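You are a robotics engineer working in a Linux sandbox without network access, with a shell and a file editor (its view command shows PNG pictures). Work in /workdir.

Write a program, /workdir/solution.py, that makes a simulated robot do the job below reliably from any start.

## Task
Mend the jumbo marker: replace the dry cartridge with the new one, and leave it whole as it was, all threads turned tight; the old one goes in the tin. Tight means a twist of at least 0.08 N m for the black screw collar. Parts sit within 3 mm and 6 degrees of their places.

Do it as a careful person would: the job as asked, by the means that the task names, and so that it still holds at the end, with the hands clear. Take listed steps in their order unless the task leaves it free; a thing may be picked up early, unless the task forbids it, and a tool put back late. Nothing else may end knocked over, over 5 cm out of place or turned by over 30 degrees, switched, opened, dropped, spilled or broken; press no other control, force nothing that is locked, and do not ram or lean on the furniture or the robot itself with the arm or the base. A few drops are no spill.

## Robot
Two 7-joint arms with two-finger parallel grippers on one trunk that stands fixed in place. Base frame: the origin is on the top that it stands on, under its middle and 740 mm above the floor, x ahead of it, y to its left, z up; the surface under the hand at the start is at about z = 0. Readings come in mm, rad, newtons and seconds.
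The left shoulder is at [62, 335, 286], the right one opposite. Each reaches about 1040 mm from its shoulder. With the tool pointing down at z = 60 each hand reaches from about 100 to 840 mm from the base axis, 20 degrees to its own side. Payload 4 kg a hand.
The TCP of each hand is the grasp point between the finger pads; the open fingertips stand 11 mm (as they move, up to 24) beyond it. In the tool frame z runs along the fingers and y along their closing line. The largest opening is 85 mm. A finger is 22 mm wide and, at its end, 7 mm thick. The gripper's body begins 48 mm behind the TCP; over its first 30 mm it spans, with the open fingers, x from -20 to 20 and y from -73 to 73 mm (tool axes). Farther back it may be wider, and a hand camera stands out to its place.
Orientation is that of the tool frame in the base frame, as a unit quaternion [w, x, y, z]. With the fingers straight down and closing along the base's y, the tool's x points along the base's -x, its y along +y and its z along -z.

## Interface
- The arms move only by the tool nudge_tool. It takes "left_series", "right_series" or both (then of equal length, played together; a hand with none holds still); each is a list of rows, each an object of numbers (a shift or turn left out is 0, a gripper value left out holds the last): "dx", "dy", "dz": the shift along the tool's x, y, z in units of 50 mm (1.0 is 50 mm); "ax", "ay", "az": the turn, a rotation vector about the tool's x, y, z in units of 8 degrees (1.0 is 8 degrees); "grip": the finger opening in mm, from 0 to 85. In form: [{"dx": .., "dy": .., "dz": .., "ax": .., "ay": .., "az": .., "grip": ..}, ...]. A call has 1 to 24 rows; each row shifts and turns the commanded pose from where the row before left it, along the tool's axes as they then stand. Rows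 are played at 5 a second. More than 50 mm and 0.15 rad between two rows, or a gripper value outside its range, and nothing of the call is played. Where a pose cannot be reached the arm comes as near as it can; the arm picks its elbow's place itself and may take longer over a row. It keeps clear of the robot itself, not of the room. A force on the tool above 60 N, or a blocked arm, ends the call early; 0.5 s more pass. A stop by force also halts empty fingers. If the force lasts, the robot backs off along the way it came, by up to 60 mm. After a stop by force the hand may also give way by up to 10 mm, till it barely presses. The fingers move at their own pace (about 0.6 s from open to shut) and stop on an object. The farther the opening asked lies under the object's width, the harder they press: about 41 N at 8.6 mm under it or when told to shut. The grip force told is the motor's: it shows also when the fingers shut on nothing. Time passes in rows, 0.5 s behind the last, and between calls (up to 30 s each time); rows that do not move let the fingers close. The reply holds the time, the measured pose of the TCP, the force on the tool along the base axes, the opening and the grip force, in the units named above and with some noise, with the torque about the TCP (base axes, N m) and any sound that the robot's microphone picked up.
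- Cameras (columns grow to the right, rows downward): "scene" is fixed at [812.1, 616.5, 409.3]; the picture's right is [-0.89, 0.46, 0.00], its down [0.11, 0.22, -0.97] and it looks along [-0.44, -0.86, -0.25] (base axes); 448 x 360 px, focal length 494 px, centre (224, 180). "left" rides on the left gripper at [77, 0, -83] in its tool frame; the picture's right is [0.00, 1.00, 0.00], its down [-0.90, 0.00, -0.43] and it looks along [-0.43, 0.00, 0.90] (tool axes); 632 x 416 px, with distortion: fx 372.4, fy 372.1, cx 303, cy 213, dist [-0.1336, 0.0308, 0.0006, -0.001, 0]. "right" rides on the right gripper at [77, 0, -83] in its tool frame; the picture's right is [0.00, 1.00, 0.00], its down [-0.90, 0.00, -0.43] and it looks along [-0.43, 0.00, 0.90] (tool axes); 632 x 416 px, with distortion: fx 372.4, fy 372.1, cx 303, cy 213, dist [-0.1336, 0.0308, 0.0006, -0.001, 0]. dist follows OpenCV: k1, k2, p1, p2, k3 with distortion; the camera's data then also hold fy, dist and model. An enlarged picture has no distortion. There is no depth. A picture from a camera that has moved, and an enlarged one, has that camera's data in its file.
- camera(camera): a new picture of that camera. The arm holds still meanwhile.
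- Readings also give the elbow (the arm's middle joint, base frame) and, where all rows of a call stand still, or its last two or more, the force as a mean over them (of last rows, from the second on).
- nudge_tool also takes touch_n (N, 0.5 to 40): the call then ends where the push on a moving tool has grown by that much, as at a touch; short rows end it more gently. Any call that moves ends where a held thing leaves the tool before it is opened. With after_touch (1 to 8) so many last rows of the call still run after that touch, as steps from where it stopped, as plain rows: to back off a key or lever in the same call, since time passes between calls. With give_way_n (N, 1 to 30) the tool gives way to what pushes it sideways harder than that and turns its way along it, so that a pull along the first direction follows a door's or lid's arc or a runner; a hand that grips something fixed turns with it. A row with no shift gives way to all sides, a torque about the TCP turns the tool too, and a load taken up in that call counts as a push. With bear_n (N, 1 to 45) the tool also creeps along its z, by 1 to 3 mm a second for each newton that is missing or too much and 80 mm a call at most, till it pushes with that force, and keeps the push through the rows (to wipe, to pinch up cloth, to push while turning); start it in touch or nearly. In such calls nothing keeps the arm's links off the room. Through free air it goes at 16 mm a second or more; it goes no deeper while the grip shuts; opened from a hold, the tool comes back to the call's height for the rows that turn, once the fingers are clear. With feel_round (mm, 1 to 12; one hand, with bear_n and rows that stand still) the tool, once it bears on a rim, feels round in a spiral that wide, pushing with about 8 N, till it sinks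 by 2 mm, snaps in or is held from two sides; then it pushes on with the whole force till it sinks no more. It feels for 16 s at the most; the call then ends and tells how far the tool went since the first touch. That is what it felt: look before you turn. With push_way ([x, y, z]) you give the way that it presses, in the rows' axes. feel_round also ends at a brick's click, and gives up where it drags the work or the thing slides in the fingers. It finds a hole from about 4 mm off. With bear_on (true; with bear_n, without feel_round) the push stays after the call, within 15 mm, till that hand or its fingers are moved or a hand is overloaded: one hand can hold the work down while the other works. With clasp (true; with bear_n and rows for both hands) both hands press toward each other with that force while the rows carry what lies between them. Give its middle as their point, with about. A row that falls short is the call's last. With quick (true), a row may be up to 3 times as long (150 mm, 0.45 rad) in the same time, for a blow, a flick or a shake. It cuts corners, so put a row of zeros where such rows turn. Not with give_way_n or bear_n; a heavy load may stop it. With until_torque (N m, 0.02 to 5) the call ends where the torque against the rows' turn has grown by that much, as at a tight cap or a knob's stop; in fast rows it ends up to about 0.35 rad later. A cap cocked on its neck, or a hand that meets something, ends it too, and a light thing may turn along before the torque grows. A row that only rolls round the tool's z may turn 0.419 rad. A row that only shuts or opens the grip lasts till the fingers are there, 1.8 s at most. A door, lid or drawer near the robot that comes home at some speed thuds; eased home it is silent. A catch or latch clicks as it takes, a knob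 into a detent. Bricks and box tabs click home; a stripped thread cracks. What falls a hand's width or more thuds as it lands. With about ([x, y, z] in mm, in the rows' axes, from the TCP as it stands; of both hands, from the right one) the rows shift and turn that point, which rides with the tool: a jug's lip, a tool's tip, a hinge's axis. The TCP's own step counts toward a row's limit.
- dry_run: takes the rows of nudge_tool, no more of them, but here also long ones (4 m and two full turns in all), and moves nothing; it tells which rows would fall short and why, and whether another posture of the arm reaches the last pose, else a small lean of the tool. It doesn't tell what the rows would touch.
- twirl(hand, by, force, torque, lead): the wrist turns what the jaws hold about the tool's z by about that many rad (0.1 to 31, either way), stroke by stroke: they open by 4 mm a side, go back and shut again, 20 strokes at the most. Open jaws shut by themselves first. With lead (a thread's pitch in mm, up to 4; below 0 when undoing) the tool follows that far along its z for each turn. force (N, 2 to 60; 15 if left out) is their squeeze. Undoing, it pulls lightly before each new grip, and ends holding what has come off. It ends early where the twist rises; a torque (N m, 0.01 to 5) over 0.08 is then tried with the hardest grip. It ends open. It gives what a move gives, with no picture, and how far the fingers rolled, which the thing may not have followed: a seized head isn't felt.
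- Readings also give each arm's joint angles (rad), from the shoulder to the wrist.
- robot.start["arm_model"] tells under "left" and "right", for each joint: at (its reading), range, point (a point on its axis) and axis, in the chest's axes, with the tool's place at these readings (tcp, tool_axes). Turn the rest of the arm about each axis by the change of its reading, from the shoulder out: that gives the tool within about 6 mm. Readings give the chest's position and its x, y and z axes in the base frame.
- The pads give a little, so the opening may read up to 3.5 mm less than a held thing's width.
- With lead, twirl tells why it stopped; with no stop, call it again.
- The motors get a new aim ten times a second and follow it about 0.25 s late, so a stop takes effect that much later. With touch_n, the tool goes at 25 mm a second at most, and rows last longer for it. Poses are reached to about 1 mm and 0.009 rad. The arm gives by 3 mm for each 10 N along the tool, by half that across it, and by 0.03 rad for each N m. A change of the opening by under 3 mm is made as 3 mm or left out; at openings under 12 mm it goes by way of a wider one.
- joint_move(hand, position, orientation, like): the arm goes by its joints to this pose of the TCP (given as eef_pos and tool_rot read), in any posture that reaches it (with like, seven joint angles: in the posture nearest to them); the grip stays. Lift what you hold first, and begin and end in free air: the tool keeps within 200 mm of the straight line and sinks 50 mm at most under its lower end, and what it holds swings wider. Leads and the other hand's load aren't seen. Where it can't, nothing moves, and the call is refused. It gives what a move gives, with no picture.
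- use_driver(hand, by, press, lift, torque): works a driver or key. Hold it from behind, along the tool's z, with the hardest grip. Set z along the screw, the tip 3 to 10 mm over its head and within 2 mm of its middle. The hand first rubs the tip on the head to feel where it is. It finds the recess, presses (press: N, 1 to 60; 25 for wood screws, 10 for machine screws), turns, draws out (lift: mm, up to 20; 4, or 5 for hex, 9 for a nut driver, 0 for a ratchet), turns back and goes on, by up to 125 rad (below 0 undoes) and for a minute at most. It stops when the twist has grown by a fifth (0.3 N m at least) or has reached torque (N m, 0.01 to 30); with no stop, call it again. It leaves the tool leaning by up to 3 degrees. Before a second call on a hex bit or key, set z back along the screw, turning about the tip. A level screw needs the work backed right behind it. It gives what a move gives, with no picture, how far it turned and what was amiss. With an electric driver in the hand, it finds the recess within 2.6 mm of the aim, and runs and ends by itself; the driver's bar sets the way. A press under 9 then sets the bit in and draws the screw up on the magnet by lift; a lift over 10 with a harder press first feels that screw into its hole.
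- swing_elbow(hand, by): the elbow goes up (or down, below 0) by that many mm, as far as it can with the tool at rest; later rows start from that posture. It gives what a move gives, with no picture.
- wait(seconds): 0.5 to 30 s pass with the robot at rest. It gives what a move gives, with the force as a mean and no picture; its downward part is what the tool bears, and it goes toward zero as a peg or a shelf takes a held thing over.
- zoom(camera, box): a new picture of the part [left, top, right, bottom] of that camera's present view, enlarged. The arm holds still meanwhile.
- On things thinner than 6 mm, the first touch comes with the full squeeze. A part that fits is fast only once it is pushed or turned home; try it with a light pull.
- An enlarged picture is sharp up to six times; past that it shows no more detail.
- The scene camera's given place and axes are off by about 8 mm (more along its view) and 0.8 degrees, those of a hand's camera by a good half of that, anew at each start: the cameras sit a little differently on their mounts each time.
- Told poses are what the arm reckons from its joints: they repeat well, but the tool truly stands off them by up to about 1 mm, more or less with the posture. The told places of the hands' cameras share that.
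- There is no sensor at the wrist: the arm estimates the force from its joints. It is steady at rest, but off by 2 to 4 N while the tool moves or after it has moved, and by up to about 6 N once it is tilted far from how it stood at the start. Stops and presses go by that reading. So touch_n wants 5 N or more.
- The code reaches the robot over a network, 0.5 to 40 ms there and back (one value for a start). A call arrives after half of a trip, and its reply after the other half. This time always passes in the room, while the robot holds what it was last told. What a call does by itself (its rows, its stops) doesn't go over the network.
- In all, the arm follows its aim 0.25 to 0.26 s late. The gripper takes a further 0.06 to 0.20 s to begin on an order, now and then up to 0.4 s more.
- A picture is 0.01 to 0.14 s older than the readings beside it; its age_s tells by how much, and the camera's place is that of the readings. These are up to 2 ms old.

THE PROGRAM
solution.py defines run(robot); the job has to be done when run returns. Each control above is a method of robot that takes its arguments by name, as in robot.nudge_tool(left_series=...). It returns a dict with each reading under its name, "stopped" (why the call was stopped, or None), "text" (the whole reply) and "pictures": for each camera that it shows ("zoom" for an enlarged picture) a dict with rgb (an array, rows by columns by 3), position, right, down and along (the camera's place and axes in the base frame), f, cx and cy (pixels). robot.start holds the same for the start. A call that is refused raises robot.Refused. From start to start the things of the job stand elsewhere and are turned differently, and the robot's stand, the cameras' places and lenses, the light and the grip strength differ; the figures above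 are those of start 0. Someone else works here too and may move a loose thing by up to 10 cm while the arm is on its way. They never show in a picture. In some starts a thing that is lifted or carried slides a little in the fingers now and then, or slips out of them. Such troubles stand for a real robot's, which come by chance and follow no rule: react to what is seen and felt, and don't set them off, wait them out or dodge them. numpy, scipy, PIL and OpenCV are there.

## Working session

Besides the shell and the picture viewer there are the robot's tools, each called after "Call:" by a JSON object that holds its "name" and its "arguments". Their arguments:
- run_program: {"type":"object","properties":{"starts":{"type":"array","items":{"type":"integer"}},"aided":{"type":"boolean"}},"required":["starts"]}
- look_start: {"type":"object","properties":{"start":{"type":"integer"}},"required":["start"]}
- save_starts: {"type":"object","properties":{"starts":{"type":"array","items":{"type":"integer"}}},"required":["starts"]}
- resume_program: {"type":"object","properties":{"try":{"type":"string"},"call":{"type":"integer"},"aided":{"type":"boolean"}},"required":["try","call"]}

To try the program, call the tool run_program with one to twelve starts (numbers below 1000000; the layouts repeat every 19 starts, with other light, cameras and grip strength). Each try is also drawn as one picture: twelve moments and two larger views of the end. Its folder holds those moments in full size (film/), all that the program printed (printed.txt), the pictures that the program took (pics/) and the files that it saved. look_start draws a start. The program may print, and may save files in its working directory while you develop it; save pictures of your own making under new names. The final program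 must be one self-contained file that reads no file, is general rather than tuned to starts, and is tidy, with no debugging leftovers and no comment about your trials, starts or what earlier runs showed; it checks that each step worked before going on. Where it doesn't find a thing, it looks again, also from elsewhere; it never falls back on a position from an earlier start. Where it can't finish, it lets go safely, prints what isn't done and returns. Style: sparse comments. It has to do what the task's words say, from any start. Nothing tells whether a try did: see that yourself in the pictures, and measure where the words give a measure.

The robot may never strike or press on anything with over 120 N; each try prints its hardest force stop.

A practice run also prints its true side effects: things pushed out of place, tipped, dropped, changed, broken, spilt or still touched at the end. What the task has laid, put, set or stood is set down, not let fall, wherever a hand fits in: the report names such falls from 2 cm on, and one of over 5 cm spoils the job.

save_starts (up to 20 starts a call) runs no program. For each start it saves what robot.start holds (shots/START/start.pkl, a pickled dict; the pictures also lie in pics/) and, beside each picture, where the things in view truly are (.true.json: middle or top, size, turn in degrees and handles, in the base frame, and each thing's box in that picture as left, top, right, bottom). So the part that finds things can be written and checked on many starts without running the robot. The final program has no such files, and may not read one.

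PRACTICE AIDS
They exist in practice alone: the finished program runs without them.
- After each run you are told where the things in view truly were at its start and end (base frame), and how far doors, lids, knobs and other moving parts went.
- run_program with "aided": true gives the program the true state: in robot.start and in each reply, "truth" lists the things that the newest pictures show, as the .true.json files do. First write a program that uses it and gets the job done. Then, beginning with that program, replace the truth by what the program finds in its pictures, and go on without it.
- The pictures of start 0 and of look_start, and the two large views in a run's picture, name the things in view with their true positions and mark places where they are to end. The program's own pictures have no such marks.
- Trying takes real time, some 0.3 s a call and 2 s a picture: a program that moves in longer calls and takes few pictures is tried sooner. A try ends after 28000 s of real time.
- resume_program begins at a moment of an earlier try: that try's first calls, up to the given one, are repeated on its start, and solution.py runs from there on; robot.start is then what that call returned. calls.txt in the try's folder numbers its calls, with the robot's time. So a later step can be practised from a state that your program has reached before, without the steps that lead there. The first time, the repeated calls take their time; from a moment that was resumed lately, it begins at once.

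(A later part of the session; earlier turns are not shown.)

```bash
cd /workdir && ls && ls runs | tail -20 && cat src/a_head.py src/b_vision.py
```

```text
__pycache__
dev
final.py
mk.sh
old
pics
runs
shots
solution.py
src
start0
summ.py
v
025_start8
026_start6
027_start1
027_start10
027_start17
027_start2
027_start3
027_start4
027_start6
027_start7
027_start8
027_start9
028_start1
028_start10
028_start17
028_start2
028_start6
028_start7
028_start8
028_start9
"""Replaces the dry cartridge of a jumbo marker.

The right hand steadies the barrel in its block while the left takes the marker apart and
builds it up again; the right lays the dry cartridge in the tin. Lengths in mm, angles in degrees.
"""
from collections import namedtuple
from contextlib import suppress
from dataclasses import dataclass
from itertools import islice

import cv2
import numpy as np
from scipy.spatial.transform import Rotation

UP = np.array([0.0, 0.0, 1.0])


class Trouble(Exception):
    """The job cannot go on."""


class Lost(Exception):
    """A part is not where it should be; the arguments are the part and where it last was."""


# ---------------------------------------------------------------- geometry

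Pose = namedtuple('Pose', 'middle axis')


def heading(az):
    return np.array([np.cos(np.radians(az)), np.sin(np.radians(az)), 0.0])


def azimuth(v):
    return np.degrees(np.arctan2(v[1], v[0]))


def wrap(angle):
    return (angle + 180) % 360 - 180


def at(p, z):
    return np.array([p[0], p[1], z], float)


def unit(v):
    return v / np.linalg.norm(v)


def turned(degrees):
    return Rotation.from_rotvec(np.radians(degrees)).as_matrix()


def frame(az, lean=0.0):
    """Tool axes with the fingers down and the camera behind them; lean tips them toward az."""
    u, s, c = heading(az), np.sin(np.radians(lean)), np.cos(np.radians(lean))
    x, z = -u * c - UP * s, u * s - UP * c
    return np.column_stack([x, np.cross(z, x), z])


def placed(points, x, y, yaw=0.0):
    return np.asarray(points, float) @ np.array([heading(yaw), heading(yaw + 90), UP]) + [x, y, 0]


def posed(points, pose):
    side = unit(np.cross(pose.axis, np.eye(3)[np.abs(pose.axis).argmin()]))
    return points @ np.array([side, np.cross(pose.axis, side), pose.axis]) + pose.middle


def lattice(*ticks):
    return np.stack(np.meshgrid(*ticks), -1).reshape(-1, 3).astype(float)


def lathe(*profile, n=48):
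    a = np.arange(n) * 2 * np.pi / n
    return np.vstack([np.c_[r * np.cos(a), r * np.sin(a), np.full(n, z)] for r, z in profile])


def slab(a, b, low, high, r=2.2):
    corners = lattice((r - a, a - r), (r - b, b - r), (low + r, high - r))
    ways = np.array([unit(w) for w in lattice(*[(-1, 0, 1)] * 3) if w.any()])
    return (corners[:, None] + r * ways).reshape(-1, 3)


# ---------------------------------------------------------------- the things

# A convex shape, the colour that sets it off, and the own z above which its outline shows.
# A flat one shows only from the side on which its points run anticlockwise.
Solid = namedtuple('Solid', 'points colour low', defaults=(-np.inf,))


@dataclass(eq=False)
class Part:
    name: str
    solids: list
    kind: str
    length: float
    radius: float
    seat: float     # height of its middle in the whole marker
    rest: int       # how far above the seat it stops when only laid on
    rim: float      # height at which it meets the rest of the marker
    grasp: float    # height of the TCP above its middle
    push: float = 6.0
    shut: float = 0.0

    def points(self, pose):
        return posed(np.vstack([solid.points for solid in self.solids]), pose)


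def cartridge(name, kind):
    solids = [Solid(lathe((9, -56), (10, -54), (10, 55.5), (9.5, 56)), kind), Solid(lathe((4.5, 56)), 'dark')]
    return Part(name, solids, kind, length=112, radius=10, seat=74, rest=36, rim=113, grasp=48, push=32)


CAP = Part('cap', [Solid(lathe((15.2, -18), (15.2, 16), (13.2, 18)), 'blue'), Solid(lathe((13, -18))[::-1], 'dark')],
           'blue', length=36, radius=15.2, seat=150, rest=3, rim=147, grasp=10)
COLLAR = Part('collar', [Solid(lathe((16.3, -20.5), (16.3, 9.5), (15.3, 10.5)), 'dark'),
                         Solid(lathe((12, 10.5), (12, 19.5), (11, 20.5)), 'dark'), Solid(lathe((6.7, 20.5)), 'dark')],
              'dark', length=41, radius=16.3, seat=121.5, rest=6, rim=147, grasp=5.5)
NIB = Part('nib', [Solid(lathe((6, -8), (6, 10), (5, 14), (3.2, 17.3), (1.5, 18)), 'felt'),
                   Solid(lathe((4, -18), (4, -8)), 'felt')],
           'blue', length=36, radius=6, seat=138, rest=0, rim=130, grasp=19, shut=10)
DRY, NEW = cartridge('dry cartridge', 'light'), cartridge('new cartridge', 'blue')

# Heights, and spots in the board's frame, whose origin is under the marker.
MAT, TIN_FLOOR, STAND_TOP, TIN_RIM, BLOCK_TOP = 9.0, 13.0, 28.8, 37.0, 43.0
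SPARE_SPOT, STAND_SPOT, NIB_SPOT, TIN_SPOT = (-6, 170, 69), (20, 170, 0), (46, 170, 0), (30, -210, 0)
TIN_HALF = 80, 55
BLOCK = Solid(slab(35.1, 35.1, MAT, BLOCK_TOP), 'wood', 20)
STAND = Solid(slab(50.1, 22.2, MAT, STAND_TOP) + STAND_SPOT, 'wood', 15)
NIB_HOLE = Solid(lathe((5, STAND_TOP)) + NIB_SPOT, 'dark')


# ---------------------------------------------------------------- vision

def is_flat(solid):
    return np.ptp(solid.points[:, 2]) == 0


class View:
    """A picture; mount is the camera's error, a shift and a turn in its own axes."""

    def __init__(self, picture, mount=np.zeros(6)):
        self.mount = mount
        self.place = np.array(picture['position'], float)
        self.axes = Rotation.from_matrix([picture[k] for k in ('right', 'down', 'along')]).as_matrix()
        self.focal = np.array([picture['f'], picture.get('fy', picture['f'])])
        self.centre = np.array([picture['cx'], picture['cy']])
        self.dist = picture.get('dist', np.zeros(5))
        self.rgb = picture['rgb'].astype(np.float32)
        r, g, b = self.rgb.transpose(2, 0, 1)
        self.colour = {'blue': b - (r + g) / 2, 'felt': 80 * np.log((2 * b + 40) / (r + g + 40)),
                       'wood': r - b, 'dark': -(r + g + b) / 3, 'light': np.minimum(r, b)}
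        r, g, b = cv2.blur(self.rgb, (3, 3)).transpose(2, 0, 1)
        total = r + g + b + 20
        blue = (b - np.maximum(r, g)) / total
        self.kind = {'blue': np.clip(blue / 0.1 - 0.8, 0, 1),
                     'wood': np.clip((r - b) / total / 0.04, 0, 1),
                     'mat': np.clip((g - r) / total / 0.03 - 0.5, 0, 1) * (blue < 0.08)}
        self.open = np.ones(total.shape, np.float32)

    def project(self, points, mount=None):
        mount = self.mount if mount is None else mount
        d = ((points - self.place) @ self.axes.T - mount[:3]) @ turned(mount[3:])
        depth = np.maximum(d[..., 2], 1.0)
        x, y = d[..., 0] / depth, d[..., 1] / depth
        k1, k2, p1, p2 = self.dist[:4]
        r2 = np.minimum(x * x + y * y, 2)
        k = 1 + k1 * r2 + k2 * r2 * r2
        bent = [x * k + 2 * p1 * x * y + p2 * (r2 + 2 * x * x), y * k + p1 * (r2 + 2 * y * y) + 2 * p2 * x * y]
        return np.stack(bent, -1) * self.focal + self.centre

    def hide(self, points):
        cv2.fillConvexPoly(self.open, cv2.convexHull(np.rint(self.project(points)).astype(np.int32)), 0)

    def sample(self, image, points):
        pixels = self.project(points).astype(np.float32)
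        return cv2.remap(image, pixels[..., 0], pixels[..., 1], cv2.INTER_LINEAR)

    def share(self, kind, points):
        """The share of the points, along their last axis but one, that show this kind of surface."""
        image = self.kind[kind]
        col, row = np.moveaxis(np.rint(self.project(points)).astype(int), -1, 0)
        inside = (col >= 0) & (col < image.shape[1]) & (row >= 0) & (row < image.shape[0])
        return (image[row * inside, col * inside] * inside).mean(-1)

    def faces(self, flat):
        return unit(np.cross(flat[1] - flat[0], flat[2] - flat[1])) @ unit(self.place - flat[0]) > 0.3

    def learn_mat(self, points):
        """Tells colourless things by their tint against that of the mat, on which the points lie."""
        logs = np.log(cv2.GaussianBlur(self.rgb, (0, 0), 1.5) + 8)
        shown = self.sample(self.open * self.kind['mat'], points[None])[0] > 0.5
        tint = np.median(self.sample(logs, points[None, shown])[0] if shown.sum() > 10 else logs.reshape(-1, 3), axis=0)
        r, g, b = (logs - tint).transpose(2, 0, 1)
        grey = ((r + b - 2 * g > 0.07) & (np.abs(r - b) < 0.25)).astype(np.float32)
        self.kind.update(grey=grey, dark=grey * (g < -0.1), light=grey * (g > 0))

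    def outline(self, points, mount):
        """Samples of the outline: the weights that make them of the points, their pixels and their outward normals."""
        pixels = self.project(points, mount)
        first = cv2.convexHull(pixels.astype(np.float32), returnPoints=False)[:, 0]
        second = np.roll(first, -1)
        sides = pixels[second] - pixels[first]
        lengths = np.linalg.norm(sides, axis=1) + 1e-9
        ends = np.r_[0, np.cumsum(lengths)]
        way = np.arange(0, ends[-1], max(3, ends[-1] / 300))
        k = np.searchsorted(ends, way, 'right') - 1
        part = ((way - ends[k]) / lengths[k])[:, None]
        weights = np.eye(len(points))[first[k]] * (1 - part) + np.eye(len(points))[second[k]] * part
        return weights, self.project(weights @ points, mount), sides[k, ::-1] * [1, -1] / lengths[k, None]

    def edges(self, colour, pixels, normals, reach):
        """How far out along each normal the colour falls most steeply, whether it does, and whether that is in view."""
        t = np.arange(-reach - 2, reach + 2.01, 0.5)
        col, row = np.moveaxis(pixels[:, None] + t[:, None] * normals[:, None], -1, 0).astype(np.float32)
        line = cv2.remap(self.colour[colour], col, row, cv2.INTER_LINEAR, borderMode=cv2.BORDER_REPLICATE)
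        seen = cv2.remap(self.open, col, row, cv2.INTER_NEAREST)[:, len(t) // 2 - 3:len(t) // 2 + 4].all(1)
        fall = sum(line[:, 4 - k:len(t) - 4 - k] - line[:, 4 + k:len(t) - 4 + k] for k in (1, 2, 3, 4)) / 4
        k, n = fall[:, 1:-1].argmax(1) + 1, np.arange(len(pixels))
        a, b, c = fall[n, k - 1], fall[n, k], fall[n, k + 1]
        return t[k + 4] + 0.25 * (a - c) / np.minimum(a - 2 * b + c, -1e-6), (b > 7) & (b >= a) & (b >= c), seen

    def marks(self, solids, shapes, span, mount):
        """For each solid: how much of its outline is in view, and the samples of it that have an edge within span mm."""
        outlines = [self.outline(points, mount) for points in shapes]
        for solid, points, (weights, pixels, normals) in zip(solids, shapes, outlines):
            scale = min(max(self.focal[0] / np.linalg.norm(points.mean(0) - self.place), 1.5), 6)
            offset, found, seen = self.edges(solid.colour, pixels, normals, round(span * scale))
            seen &= weights @ solid.points[:, 2] >= solid.low
            if is_flat(solid):
                seen &= self.faces(points)
            for other, (_, rim, outward) in zip(solids, outlines):
                if not is_flat(solid) and other is not solid and other.colour == solid.colour:
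                    seen &= ((pixels[:, None] - rim) * outward).sum(-1).max(1) > 0
            found &= seen
            yield seen.sum(), weights[found], (pixels + offset[:, None] * normals)[found], normals[found] / scale


def fit(views, solids, arrange, guess, spread, reach, mount=False):
    """Fits the outlines of solids, whose points arrange(values) places, to the edges in the views.

    With mount, the first six values are the camera's error. Returns the values, and for each solid
    how much of its outline lies on an edge and how much of it is in view.
    """
    guess, spread = np.array(guess, float), np.array(spread, float)
    values = guess

    def misses(v):
        shapes = arrange(v)
        return [[((view.project(weights @ points, v[:6] if mount else None) - edge) * normals).sum(1)
                 for points, (_, weights, edge, normals) in zip(shapes, found)] for view, found in zip(views, marks)]

    def flat(v):
        return np.concatenate([miss for of_view in misses(v) for miss in of_view])

    for span in [s for s in (20, 14, 9, 6, 4, 2.5, 1.5) if s <= reach]:
        marks = [list(view.marks(solids, arrange(values), span, values[:6] if mount else None)) for view in views]
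        miss, sigma = flat(values), max(0.4, span / 4)
        slope = np.column_stack([(flat(values + step) - miss) * 100 for step in np.diag(spread / 100)])
        before, step = (values - guess) / spread, np.zeros(len(values))
        for _ in range(6):
            weight = 0.25 / (sigma ** 2 + (miss + slope @ step) ** 2)
            step = -np.linalg.solve(slope.T * weight @ slope + np.eye(len(values)), slope.T * weight @ miss + before)
        values = values + step * spread
    hits = np.sum([[(np.abs(miss) < 0.6).sum() for miss in of_view] for of_view in misses(values)], axis=0)
    return values, hits, np.sum([[mark[0] for mark in found] for found in marks], axis=0)


def locate(views, part, guesses, spread, reach=4, floor=-np.inf):
    """The pose near one of the guesses that best explains the views, and the share of the outline that it explains.

    spread tells how far the part may be shifted and turned; what of it stands below floor is hidden.
    """
    best = guesses[0], 0.0
    for guess in guesses:
        solids = [solid._replace(low=floor - guess.middle[2]) for solid in part.solids]
        bodies = [posed(solid.points, guess) - guess.middle for solid in solids]
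        values, hits, shown = fit(views, solids, lambda v: [body @ turned(v[3:]).T + guess.middle + v[:3] for body in bodies],
                                  np.zeros(6), spread, reach)
        match = hits.sum() / max(shown.sum(), 20)
        if match > best[1] + 0.02:
            best = Pose(guess.middle + values[:3], turned(values[3:]) @ guess.axis), match
    return best


def likeness(view, part, guess):
    """How well a view bears out a pose: by the outline, and by whether the part's mouth is darker than its lip."""
    pose, match = locate([view], part, [guess], (2, 2, 1, 1, 1, 3))
    for mouth in filter(is_flat, part.solids):
        if view.faces(posed(mouth.points, pose)):
            radius, z = np.hypot(*mouth.points[0, :2]), mouth.points[0, 2]
            hole, lip = (np.median(view.sample(view.rgb.sum(2) + 1, posed(lathe((r, z)), pose)[None])) for r in (radius / 2, radius + 1.3))
            return match, 3 * np.clip(0.93 - hole / max(lip, 1), -0.07, 0.2)
    return match, 0.0


def spot_board(view):
    """The best guess in one view: a score, the marker's place and the board's yaw."""
    grid = lattice(np.arange(100, 850, 5), np.arange(-500, 500, 5), 0)[:, None]
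    score = view.share('blue', grid + np.outer([140, 150, 160], UP))
    grid, score = grid[score > 0.3], score[score > 0.3]
    score *= view.share('wood', grid + lathe((27, BLOCK_TOP), n=12)) * view.share('mat', grid + lathe((75, MAT), n=16))
    yaws = np.arange(-180, 180, 2.0)
    spare = np.array([placed(SPARE_SPOT + np.outer(range(-19, 52, 14), UP), 0, 0, yaw) for yaw in yaws])
    stand = np.array([placed(STAND_SPOT + lathe((17, STAND_TOP), n=8) * [2.4, 1, 1], 0, 0, yaw) for yaw in yaws])
    best = 0.0, None, None
    for k in np.argsort(-score)[:30]:
        both = score[k] * view.share('blue', grid[k] + spare) * view.share('wood', grid[k] + stand)
        if both.max() > best[0]:
            best = both.max(), grid[k, 0], yaws[both.argmax()]
    return best


def spot_oblong(view, kind, half, height, centre, span):
    """The oblong of this kind and these half sizes that stands out most near centre: score, place and yaw."""
    cell, rim = min(2.5, half[1] / 4), min(14, half[1] + 2)
    ticks = np.arange(-span - half[0] - rim, span + half[0] + rim, cell)
    grid = (lattice(ticks, ticks, 0) + at(centre, height)).reshape(len(ticks), -1, 3)
    plan = view.sample((2 * view.kind[kind] - 1) * view.open, grid)
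    near = np.linalg.norm(grid - at(centre, height), axis=-1) < span
    size = int((np.hypot(*half) + rim) / cell) + 1
    x, y = np.meshgrid(*[np.arange(-size, size + 1) * cell] * 2)
    best = -1.0, None, None
    for yaw in range(0, 180, 4):
        c, s, _ = heading(yaw)
        out = np.maximum(np.abs(x * c + y * s) - half[0], np.abs(y * c - x * s) - half[1])
        inside, ring = out < 0, (out >= 0) & (out < rim)
        score = cv2.filter2D(plan, -1, (inside / inside.sum() - ring / ring.sum()) / 2, borderType=cv2.BORDER_CONSTANT) * near
        if score.max() > best[0]:
            best = score.max(), grid.reshape(-1, 3)[score.argmax()], yaw
    return best
```

```bash
cd /workdir && cat src/c_motion.py src/d_job.py
```

```text
# ---------------------------------------------------------------- motion

Grasp = namedtuple('Grasp', 'place az lean opening')

# Behind the fingers, in tool axes: wrist, the box under it, camera.
WRIST = [((-38, 38), (-45, 45), (-240, -78)), ((-54, -31), (-17, 17), (-123, -85)), ((35, 98), (-25, 25), (-170, -87))]


def fingertip(width):
    return 24 - 13 * (width / 85) ** 2


def fingers(width):
    """The fingers and their linkage as boxes in tool axes."""
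    return [((-x, x), (side * width / 2, side * (width / 2 + y)), z) for side in (-1, 1)
            for x, y, z in ((11, 8, (-20, fingertip(width))), (15, 20, (-32, -12)), (20, 34, (-78, -28)))]


def hand_points(width):
    return np.vstack([lattice(*[np.linspace(a, b, int(abs(b - a) / 7) + 2) for a, b in box]) for box in fingers(width) + WRIST])


def finger_depth(width, lean):
    """How far the fingers reach below the TCP."""
    return fingertip(width) * np.cos(np.radians(lean)) + 11 * abs(np.sin(np.radians(lean)))


class Link:
    """The robot, its newest readings and what it has heard. Any call may find that a hand has lost its part."""

    def __init__(self, robot):
        self.robot, self.state, self.heard = robot, robot.start, ''
        self.arms = Arm(self, 'left'), Arm(self, 'right')

    def call(self, tool, **arguments):
        reply = getattr(self.robot, tool)(**arguments)
        self.state = {**self.state, **reply}
        self.heard += ''.join(line for line in reply['text'].splitlines() if line.startswith('heard'))
        for arm in self.arms:
            if arm.part and (not arm.grips or f'({arm.hand} hand): the held thing left' in reply['text']):
                part, arm.part = arm.part, None
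                for each in self.arms:
                    each.sync()
                raise Lost(part, arm.position)
        return reply


class Arm:
    """One hand and its camera. Its orientation is kept as the az and lean of frame()."""

    def __init__(self, link, hand):
        self.link, self.hand = link, hand
        self.shoulder = link.state['arm_model'][hand]['point'][1]
        self.mount = np.zeros(6)
        self.part = self.in_hand = None
        self.sync(0.0)

    def read(self, name):
        return np.array(self.link.state[f'{self.hand}_{name}'], float)

    @property
    def position(self):
        return self.read('eef_pos')

    @property
    def axes(self):
        return Rotation.from_quat(np.roll(self.read('tool_rot'), -1)).as_matrix()

    @property
    def width(self):
        return float(self.read('width'))

    @property
    def roll(self):
        """How far az lies under the middle of the wrist's range."""
        return np.degrees(self.read('joint angles')[-1]) * (1 if self.hand == 'left' else -1)

    @property
    def grips(self):
        return self.width > 5 and self.read('grasp_force') > 6

    @property
    def load(self):
        """The pose of the held part."""
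        return Pose(self.position + self.axes @ self.in_hand.middle, self.axes @ self.in_hand.axis)

    def hold(self, part, pose):
        self.part = part
        self.in_hand = Pose((pose.middle - self.position) @ self.axes, pose.axis @ self.axes)

    def sync(self, near=None):
        """Takes the measured pose as the commanded one; the last joint tells the whole turns of az."""
        self.goal, self.aim = self.position, self.axes
        near = self.unrolled - self.roll if near is None else near
        self.az = near + wrap(azimuth(self.aim[:, 1]) - 90 - near)
        self.lean = np.degrees(np.arctan2(self.aim[:, 2] @ heading(self.az), -self.aim[2, 2]))
        self.unrolled = self.az + self.roll

    def in_range(self, *headings):
        """The same headings within the wrist's range, those near its middle first."""
        middle = self.az + self.roll
        return [middle + turn for turn in sorted(wrap(np.array(headings) - middle), key=abs)]

    def cover(self, view):
        """Hides this hand's fingers in a view."""
        for box in fingers(self.width):
            view.hide(self.position + lattice(*box) @ self.axes.T)
        return view

    def look(self):
        return View(self.link.call('camera', camera=self.hand)['pictures'][self.hand], self.mount)

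    def close_up(self, point):
        whole = self.look()
        half = np.array(whole.open.shape[::-1]) // 5
        middle = np.clip(whole.project(point).astype(int), half, 4 * half)
        reply = self.link.call('zoom', camera=self.hand, box=np.r_[middle - half, middle + half].tolist())
        return self.cover(View(reply['pictures']['zoom'], self.mount))

    def play(self, rows, **options):
        """Plays rows, and tells whether a stop ended them."""
        return bool(self.link.call('nudge_tool', **{f'{self.hand}_series': rows}, **options)['stopped'])

    def grip(self, opening):
        self.part = None
        self.play([{'grip': float(opening)}])

    def rows(self, by, az, lean, count):
        """Rows for a straight move."""
        start, change = np.array([self.az, self.lean]), np.array([az - self.az, lean - self.lean])
        shares = np.linspace(0, 1, count + 1)
        aims = [self.aim] + [frame(*start + share * change) for share in shares[1:]]
        steps = np.diff(np.round(np.outer(shares, by), 1), axis=0)
        twists = [np.degrees(Rotation.from_matrix(a.T @ b).as_rotvec()) for a, b in zip(aims, aims[1:])]
        return [dict(zip(('dx', 'dy', 'dz', 'ax', 'ay', 'az'), np.r_[step @ aim / 50, twist / 8].tolist()))
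                for step, aim, twist in zip(steps, aims, twists)]

    def reaches(self, place, az, lean):
        """Whether the pose is in reach; fingers that lean far toward the shoulder would bring the elbow down."""
        if abs(lean) > 25 and np.sign(lean) * heading(az) @ unit(at(place - self.shoulder, 0)) < 0.2:
            return False
        rows = self.rows(place - self.goal, az, lean, 16)
        return 'short' not in self.link.robot.dry_run(**{f'{self.hand}_series': rows})['text']

    def shift(self, by, az=None, lean=None, step=40.0, grip=None, **options):
        """Moves the commanded pose in a straight line. Tells whether a stop ended the move."""
        az, lean = self.az if az is None else az, self.lean if lean is None else lean
        turn = np.hypot(az - self.az, lean - self.lean)
        rows = self.rows(by, az, lean, int(np.ceil(max(1, np.linalg.norm(by) / step, turn / 8))))
        if grip is not None:
            rows[0]['grip'] = float(grip)
        if not any(self.play(rows[first:first + 24], **options) for first in range(0, len(rows), 24)):
            self.goal, self.aim, self.az, self.lean = self.goal + np.round(by, 1), frame(az, lean), az, lean
            return False
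        if 'touch_n' in options and not turn:
            self.goal = self.goal + by * ((self.position - self.goal) @ by) / (by @ by)
        else:
            self.sync()
        return True

    def go(self, place, az=None, lean=None, within=2.0, **options):
        """Goes through free air to a pose, and trims what error is left."""
        az, lean = self.az if az is None else az, self.lean if lean is None else lean
        stopped = self.shift(place - self.goal, az, lean, **options)
        for _ in range(0 if stopped else 3):
            error = place - self.position
            if np.abs(error).max() > 3 or np.degrees(Rotation.from_matrix(self.aim.T @ self.axes).magnitude()) > 1.5:
                self.sync()
                self.shift(error, az, lean, step=15)
            elif np.abs(error * [1, 1, 0.5]).max() > within:
                self.shift(error / 2)
        if np.linalg.norm(place - self.position) > 3:
            raise Trouble(f'the {self.hand} hand did not get to {np.round(place).tolist()}')

    def rise(self, height, **options):
        if self.position[2] < height - 2:
            self.shift(UP * (height - self.goal[2]), **options)

    def lower(self, height, force=6.0, step=3.0):
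        """Feels its way straight down. Tells whether it touched something."""
        way = height - self.goal[2]
        return self.shift(UP * way, step=max(step, abs(way) / 23.9), touch_n=force)

    def swing(self, place, az, lean, like):
        """Goes to a pose by the joints, in the posture nearest to like."""
        turn = np.roll(Rotation.from_matrix(frame(az, lean)).as_quat(), 1)
        move = dict(hand=self.hand, position=place.tolist(), orientation=turn.tolist(), like=like)
        try:
            self.link.call('joint_move', **move)
        except self.link.robot.Refused:
            self.go(place, az, lean)
            self.link.call('joint_move', **move)
        self.sync(az)


# ---------------------------------------------------------------- the work place

Box = namedtuple('Box', 'place yaw half top')

FRONT, TOWARD = 15.0, heading(105)
HOLD_AZ, HOLD_LEAN, HOLD_HEIGHT = -75.0, -80.0, 80.0
HOLD_POSTURE = [-0.2, 0.7, 0.0, 1.8, 1.6, -1.0, 0.0]
REST_POSTURE = [-0.2, 0.2, -0.7, 1.4, 0.1, 1.6, 2.7]
LEFT_REST, RIGHT_REST = np.array([380.0, 400.0, 330.0]), np.array([400.0, -370.0, 330.0])
TRAVEL, OUTLOOK, OVERVIEW = 210.0, 270.0, 330.0
PARKING = (70, 80, 0), (125, 140, 0), (40, 245, 0), (120, 230, 0)
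TURNING = (-60, 90, 0), (115, 60, 0), (135, 220, 0), (-50, 240, 0)
WAITING = 60, 200, 0
OUTLOOKS = (30, 0, 0), (30, 200, 0), (30, -200, 0), (170, 100, 0), (170, -100, 0), (-80, 100, 0), (-80, -100, 0)
TRIES = 8


def beside(box, points):
    """How far the points lie outside the box, seen from above."""
    out = np.abs(placed(points - at(box.place, 0), 0, 0, -box.yaw)[..., :2]) - box.half
    return np.linalg.norm(np.maximum(out, 0), axis=-1) + np.minimum(out.max(-1), 0)


def proven(hits, shown):
    return (hits / np.maximum(shown, 20)).min() > 0.4


class Bench:
    """Where things are, and how the hands get about among them."""

    def __init__(self, robot):
        self.link = Link(robot)
        self.left, self.right = self.link.arms
        self.origin = self.yaw = self.post = self.axis = self.nib_hole = self.tin = None
        self.loose = {}
        self.steady = False

    def on_board(self, spot):
        return placed(spot, *self.origin[:2], self.yaw)

    def surfaces(self):
        fixed = ((30, 0, 0), (155, 320), MAT), (STAND_SPOT, (50, 22), STAND_TOP), ((0, 0, 0), (35, 35), BLOCK_TOP)
        return [Box(self.on_board(spot), self.yaw, half, top) for spot, half, top in fixed] + [self.tin]

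    def level(self, place):
        return max([box.top for box in self.surfaces() if beside(box, place) < 0], default=0.0)

    def right_hand(self):
        """The room that the right hand takes up while it holds the barrel."""
        return [Box(self.post - back * TOWARD, FRONT, half, top) for back, half, top in ((25, (52, 45), 105), (220, (48, 160), 215))]

    def obstacles(self, but):
        leaflet = [Box(self.on_board((x, 0, 0)), self.yaw, (half, 330), top) for x, half, top in ((-175, 30, 80), (-280, 75, 270))]
        walls = [Box(placed(side * way * (*TIN_HALF, 0), *self.tin.place[:2], self.tin.yaw), self.tin.yaw, (1 - way[:2]) * TIN_HALF + 3, TIN_RIM)
                 for side in (-1, 1) for way in np.eye(3)[:2]]
        parts = [Box(pose.middle, azimuth(pose.axis), (max(part.radius, np.hypot(*pose.axis[:2]) * part.length / 2), part.radius),
                     part.points(pose)[:, 2].max()) for part, pose in self.loose.items() if part is not but]
        marker = Box(self.post, 0, (15, 15), 170)
        return self.surfaces() + leaflet + walls + parts + [marker] + (self.right_hand() if self.steady else [])

    def plan(self, arm, part, grasps):
        """The first grasp in reach with room to spare, or else the roomiest; None if none will do."""
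        rooms = []
        for grasp in grasps:
            points = hand_points(grasp.opening)
            if arm.part:
                points = np.vstack([points, part.points(arm.in_hand)])
            points = grasp.place + points @ frame(grasp.az, grasp.lean).T
            support = self.level(points[points[:, 2].argmin()] if arm.part else self.loose[part].middle if part else grasp.place)
            rooms.append(min([8] + [np.maximum(beside(box, points), points[:, 2] - box.top).min()
                                    for box in self.obstacles(part) if box.top > support + 3]))
        for k in np.argsort(-np.array(rooms), kind='stable'):
            if rooms[k] > 1 and arm.reaches(*grasps[k][:3]):
                return grasps[k]

    def travel(self, arm, place, az=None, lean=None, height=TRAVEL, **options):
        """Goes to above a place, high enough for a held part to pass over everything."""
        height = max(height, 245) if arm.part in (DRY, NEW) else height
        arm.rise(height)
        arm.go(at(place, height), az, lean, **options)

    # ------------------------------------------------------------ finding things

    def find_board(self):
        views = [View(picture) for picture in self.link.state['pictures'].values()]
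        for place in (450, 100, 400), (350, 250, 400), (550, 0, 400), None:
            score, self.origin, self.yaw = max(map(spot_board, views), key=lambda guess: guess[0])
            if score > 0.25:
                return
            if place is None:
                raise Trouble('the marker is not to be seen')
            self.left.go(np.array(place, float), 0, 0)
            views = [self.left.look()]

    def survey(self):
        """Measures the board, what stands on it, and the errors of both hand cameras."""
        left, right = self.left, self.right
        self.find_board()
        self.travel(right, self.on_board(TIN_SPOT), 0, 0, OVERVIEW)
        self.find_tin(self.on_board(TIN_SPOT))
        solids = [Solid(CAP.solids[0].points + UP * CAP.seat, 'blue', 134), Solid(NEW.solids[0].points + SPARE_SPOT, 'blue', 45),
                  BLOCK, STAND, NIB_HOLE]
        spread = np.r_[8, 8, 8, 1, 1, 1, 60, 60, 20, [0.6] * 6]

        def arrange(v):
            cap, spare, stand = (at(v[k:], 0) for k in (9, 11, 13))
            return [placed(solid.points + play, *v[6:9]) for solid, play in zip(solids, (cap, spare, 0, stand, stand))]

        for attempt in range(3):
            self.travel(left, self.on_board((30 * attempt, 70, 0)), 30 * attempt, 0, OVERVIEW)
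            views = [left.look()]
            score, origin, yaw = spot_board(views[0])
            if score < 0.2:
                continue
            values, *_ = fit(views, solids, arrange, np.r_[np.zeros(6), origin[:2], yaw, np.zeros(6)], spread / 2, 20, mount=True)
            for spot, turn in ((0, 60, 250), 60), ((0, 110, 230), 120), ((0, 130, 215), 180), ((0, 20, 215), 180), ((0, 0, 215), 0):
                self.origin, self.yaw = at(values[6:], 0), values[8]
                left.go(self.on_board(spot), FRONT + turn)
                views.append(left.look())
                values, hits, shown = fit(views, solids, arrange, values, spread, 14, mount=True)
            print('survey', values, hits / shown)  # dev
            if not proven(hits[:3], shown[:3]):
                continue
            left.mount[:], self.origin, self.yaw = values[:6], at(values[6:], 0), values[8]
            self.post = self.axis = self.on_board(at(values[9:], 0))
            self.loose[NEW] = Pose(self.on_board(at(values[11:], 0) + SPARE_SPOT), UP)
            self.nib_hole = self.on_board(at(values[13:], 0) + NIB_SPOT)
            views, scene, right.mount[:] = [], arrange(values)[:4], 0
            for _ in self.approach():
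                views.append(right.look())
                right.mount[:], hits, shown = fit(views, solids[:4], lambda v: scene, right.mount, spread[:6],
                                                  20 if len(views) == 1 else 9, mount=True)
            print('right', right.mount, hits / shown)  # dev
            if proven(hits[:3], shown[:3]):
                return self.clasp()
            self.withdraw_right()
        raise Trouble('the marker could not be measured')

    def follow_board(self):
        """Takes account of how far the board has slid, with all that is on it."""
        left, solids = self.left, [BLOCK, STAND]
        self.travel(left, self.on_board((30, 120, 0)), FRONT, 0, OUTLOOK)
        view = left.cover(left.look())
        values, *found = fit([view], solids, lambda v: [placed(solid.points, *v) for solid in solids],
                             (*self.origin[:2], self.yaw), (10, 10, 3), 14)
        print('board', values - (*self.origin[:2], self.yaw), found[0] / found[1])  # dev

        def moved(point):
            return placed(point - self.origin, *values[:2], values[2] - self.yaw)

        if proven(*found) and max(np.linalg.norm(moved(point) - point) for point in (self.post, self.nib_hole)) > 2:
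            self.post, self.axis, self.nib_hole = map(moved, (self.post, self.axis, self.nib_hole))
            self.tin = self.tin._replace(place=moved(self.tin.place))
            self.loose = {part: pose._replace(middle=moved(pose.middle)) for part, pose in self.loose.items()}
            self.origin, self.yaw = at(values, 0), values[2]

    def screened(self, arm, but=None):
        """A new view in which the fingers, the marker and the other parts are hidden."""
        view = arm.cover(arm.look())
        view.hide(self.origin + lathe((18, BLOCK_TOP), (18, 170)))
        for part, pose in {**self.loose, **({arm.part: arm.load} if arm.part else {})}.items():
            if part is not but:
                view.hide(part.points(pose))
        view.learn_mat(self.on_board(lattice(range(-110, 171, 10), range(-300, 301, 10), MAT)))
        return view

    def find_tin(self, near):
        for spot in None, (0, 0, 0), (80, 0, 0), (0, -80, 0), (-80, 60, 0):
            if spot:
                self.travel(self.right, self.on_board(np.add(TIN_SPOT, spot)), height=OVERVIEW)
            score, place, yaw = spot_oblong(self.screened(self.right), 'grey', TIN_HALF, TIN_RIM - 1, near, 160)
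            print('tin', score, place, yaw)  # dev
            if score > 0.38:
                self.tin = Box(place, yaw, TIN_HALF, TIN_FLOOR)
                return
        raise Trouble('the tin is not to be seen')

    def look_in_tin(self):
        """The pose of the dry cartridge, if it lies in the tin."""
        right, (place, yaw, *_) = self.right, self.tin
        self.travel(right, place, *right.in_range(yaw + 180), 0, grip=85)
        guesses = [Pose(placed((along, across, TIN_FLOOR + DRY.radius), *place[:2], yaw), heading(yaw + turn))
                   for along, across, turn in lattice((-12, 12), range(-36, 37, 12), range(-40, 41, 20))]
        pose, match = locate([right.cover(right.look())], DRY, guesses, (8, 8, 0.5, 1, 1, 12), 9)
        print('in tin', pose, match)  # dev
        return pose if match > 0.62 else None

    def search(self, arm, part, near):
        """The pose of a part that got away; the other hand keeps out of the way."""
        self.withdraw_right()
        if arm is self.right:
            self.left.go(LEFT_REST)
            pose = self.look_in_tin()
            if pose:
                return pose
        headings = arm.in_range(0) + arm.in_range(180)
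        for spot, az in [(near, az) for az in headings] + [(self.on_board(spot), az) for az in headings for spot in OUTLOOKS]:
            arm.rise(TRAVEL)
            if not arm.reaches(at(spot, OUTLOOK), az, 0):
                continue
            self.travel(arm, spot, az, 0, OUTLOOK, grip=85)
            view = self.screened(arm, part)
            for _ in range(2):
                score, place, yaw = spot_oblong(view, part.kind, (part.length / 2, part.radius), MAT + part.radius, spot, 220)
                print('spotted', part.name, score, place, yaw)  # dev
                if score < 0.3:
                    break
                pose = self.examine(arm, part, view.place, place, yaw)
                if pose:
                    return pose
                view.hide(place + lathe((part.length / 2 + 8, 0)))
        raise Trouble(f'the {part.name} is lost')

    def examine(self, arm, part, eye, place, yaw):
        """The pose of what was spotted from eye, if it is the part."""
        def on_ray(height):
            for level in BLOCK_TOP, STAND_TOP, TIN_FLOOR, MAT, 0:
                middle = eye + (place - eye) * (eye[2] - level - height) / (eye[2] - place[2])
                if self.level(middle) >= level:
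                    return middle

        def close_ups(point, *headings):
            for az in arm.in_range(*headings):
                stand = self.plan(arm, None, [Grasp(at(point, TRAVEL) - back * heading(az), az, 0, 85) for back in (110, 60, 0)])
                if stand:
                    self.travel(arm, *stand[:3])
                    yield arm.close_up(point)

        lying, standing = on_ray(part.radius), on_ray(part.length / 2)
        views = list(islice(close_ups(lying, 0, 90, 180, 270), 2))
        guesses = [Pose(lying, heading(yaw + turn)) for turn in range(0, 360, 45)] + [Pose(standing, UP), Pose(standing, -UP)]
        pose, match = locate(views, part, guesses, (10, 10, 4, 4, 4, 20), 14) if views else (None, 0)
        print('examined', pose, match)  # dev
        if match < 0.45 or part.points(pose)[:, 2].min() < min(self.level(pose.middle), MAT) - 5:
            return None
        views += close_ups(pose.middle, azimuth(pose.axis), azimuth(pose.axis) + 180)
        senses = [Pose(pose.middle, side * pose.axis) for side in (1, -1)]
        votes = np.mean([[likeness(view, part, sense) for view in views] for sense in senses], axis=1)
        best = votes.sum(1).argmax()
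        pose, match = locate(views, part, [senses[best]], (3, 3, 3, 3, 3, 5))
        print('votes', votes.ravel(), pose, match)  # dev
        return pose if votes[best, 0] > 0.52 else None

    def sight(self, part):
        """The pose of a part on the marker."""
        left, right = self.left, self.right
        self.hold_barrel()
        guesses = [Pose(at(self.axis, height), UP) for height in np.arange(part.seat, part.rim + part.length / 2 + 1, 5)]
        for az in FRONT, FRONT + 60:
            self.travel(left, self.axis, az, 0, grip=50)
            views = [left.cover(left.look()), left.cover(right.cover(right.look()))]
            pose, match = locate(views, part, guesses, (1, 1, 3, 0.3, 0.3, 0.3), floor=0 if part in (CAP, COLLAR) else part.rim + 1)
            print('sight', part.name, pose.middle - at(self.post, part.seat), match)  # dev
            if match > 0.36:
                if pose.middle[2] < part.seat + 3:
                    self.axis = at(pose.middle, 0)
                return pose
        raise Lost(part, self.axis)

    def inspect(self, from_side=False):
        """Measures how the part sits in the left hand; the right camera sees it only just above the marker."""
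        left, right = self.left, self.right
        views = [left.look()] + ([left.cover(right.cover(right.look()))] if from_side else [])
        middle, axis = left.load
        guesses = [Pose(middle - slide * axis, axis) for slide in (0, 5, -5, 10, 15)]
        play = 1.5 if from_side else 0.3
        pose, match = locate(views, left.part, guesses, (play, play, 4, 1.5, 1.5, 1.5))
        print('inspect', left.part.name, pose.middle - middle, np.degrees(pose.axis[:2]), match)  # dev
        if match > 0.42:
            left.hold(left.part, pose)

    # ------------------------------------------------------------ the right hand on the barrel

    def raise_right(self):
        """Brings the right hand, held level, to high up beside the barrel."""
        self.travel(self.left, self.on_board(WAITING), lean=0, height=OUTLOOK)
        self.release_barrel()
        self.right.rise(300)
        self.right.swing(at(self.post, 300) - 150 * TOWARD, HOLD_AZ, HOLD_LEAN, HOLD_POSTURE)

    def approach(self):
        """Brings the right hand up to the barrel, pausing at each stage."""
        self.raise_right()
        yield
        for back, height in (130, 130), (60, 92):
            self.right.go(at(self.post, height) - back * TOWARD, HOLD_AZ, HOLD_LEAN, grip=50)
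            yield

    def clasp(self):
        right = self.right
        right.go(at(self.post, HOLD_HEIGHT) - 8 * frame(HOLD_AZ, HOLD_LEAN)[:, 2], step=15, within=0.4)
        right.grip(0)
        self.steady = True
        if abs(right.width - 29) > 4:
            raise Trouble('the barrel is not between the right fingers')

    def hold_barrel(self):
        if not self.steady:
            self.follow_board()
            list(self.approach())
            self.clasp()

    def release_barrel(self):
        if self.steady:
            self.steady = False
            self.right.grip(50)
            self.right.shift(12 * UP - 70 * TOWARD, step=25)

    def withdraw_right(self):
        if np.linalg.norm(self.right.position - RIGHT_REST) > 10:
            self.raise_right()
            self.right.swing(RIGHT_REST, 0, 0, REST_POSTURE)
```

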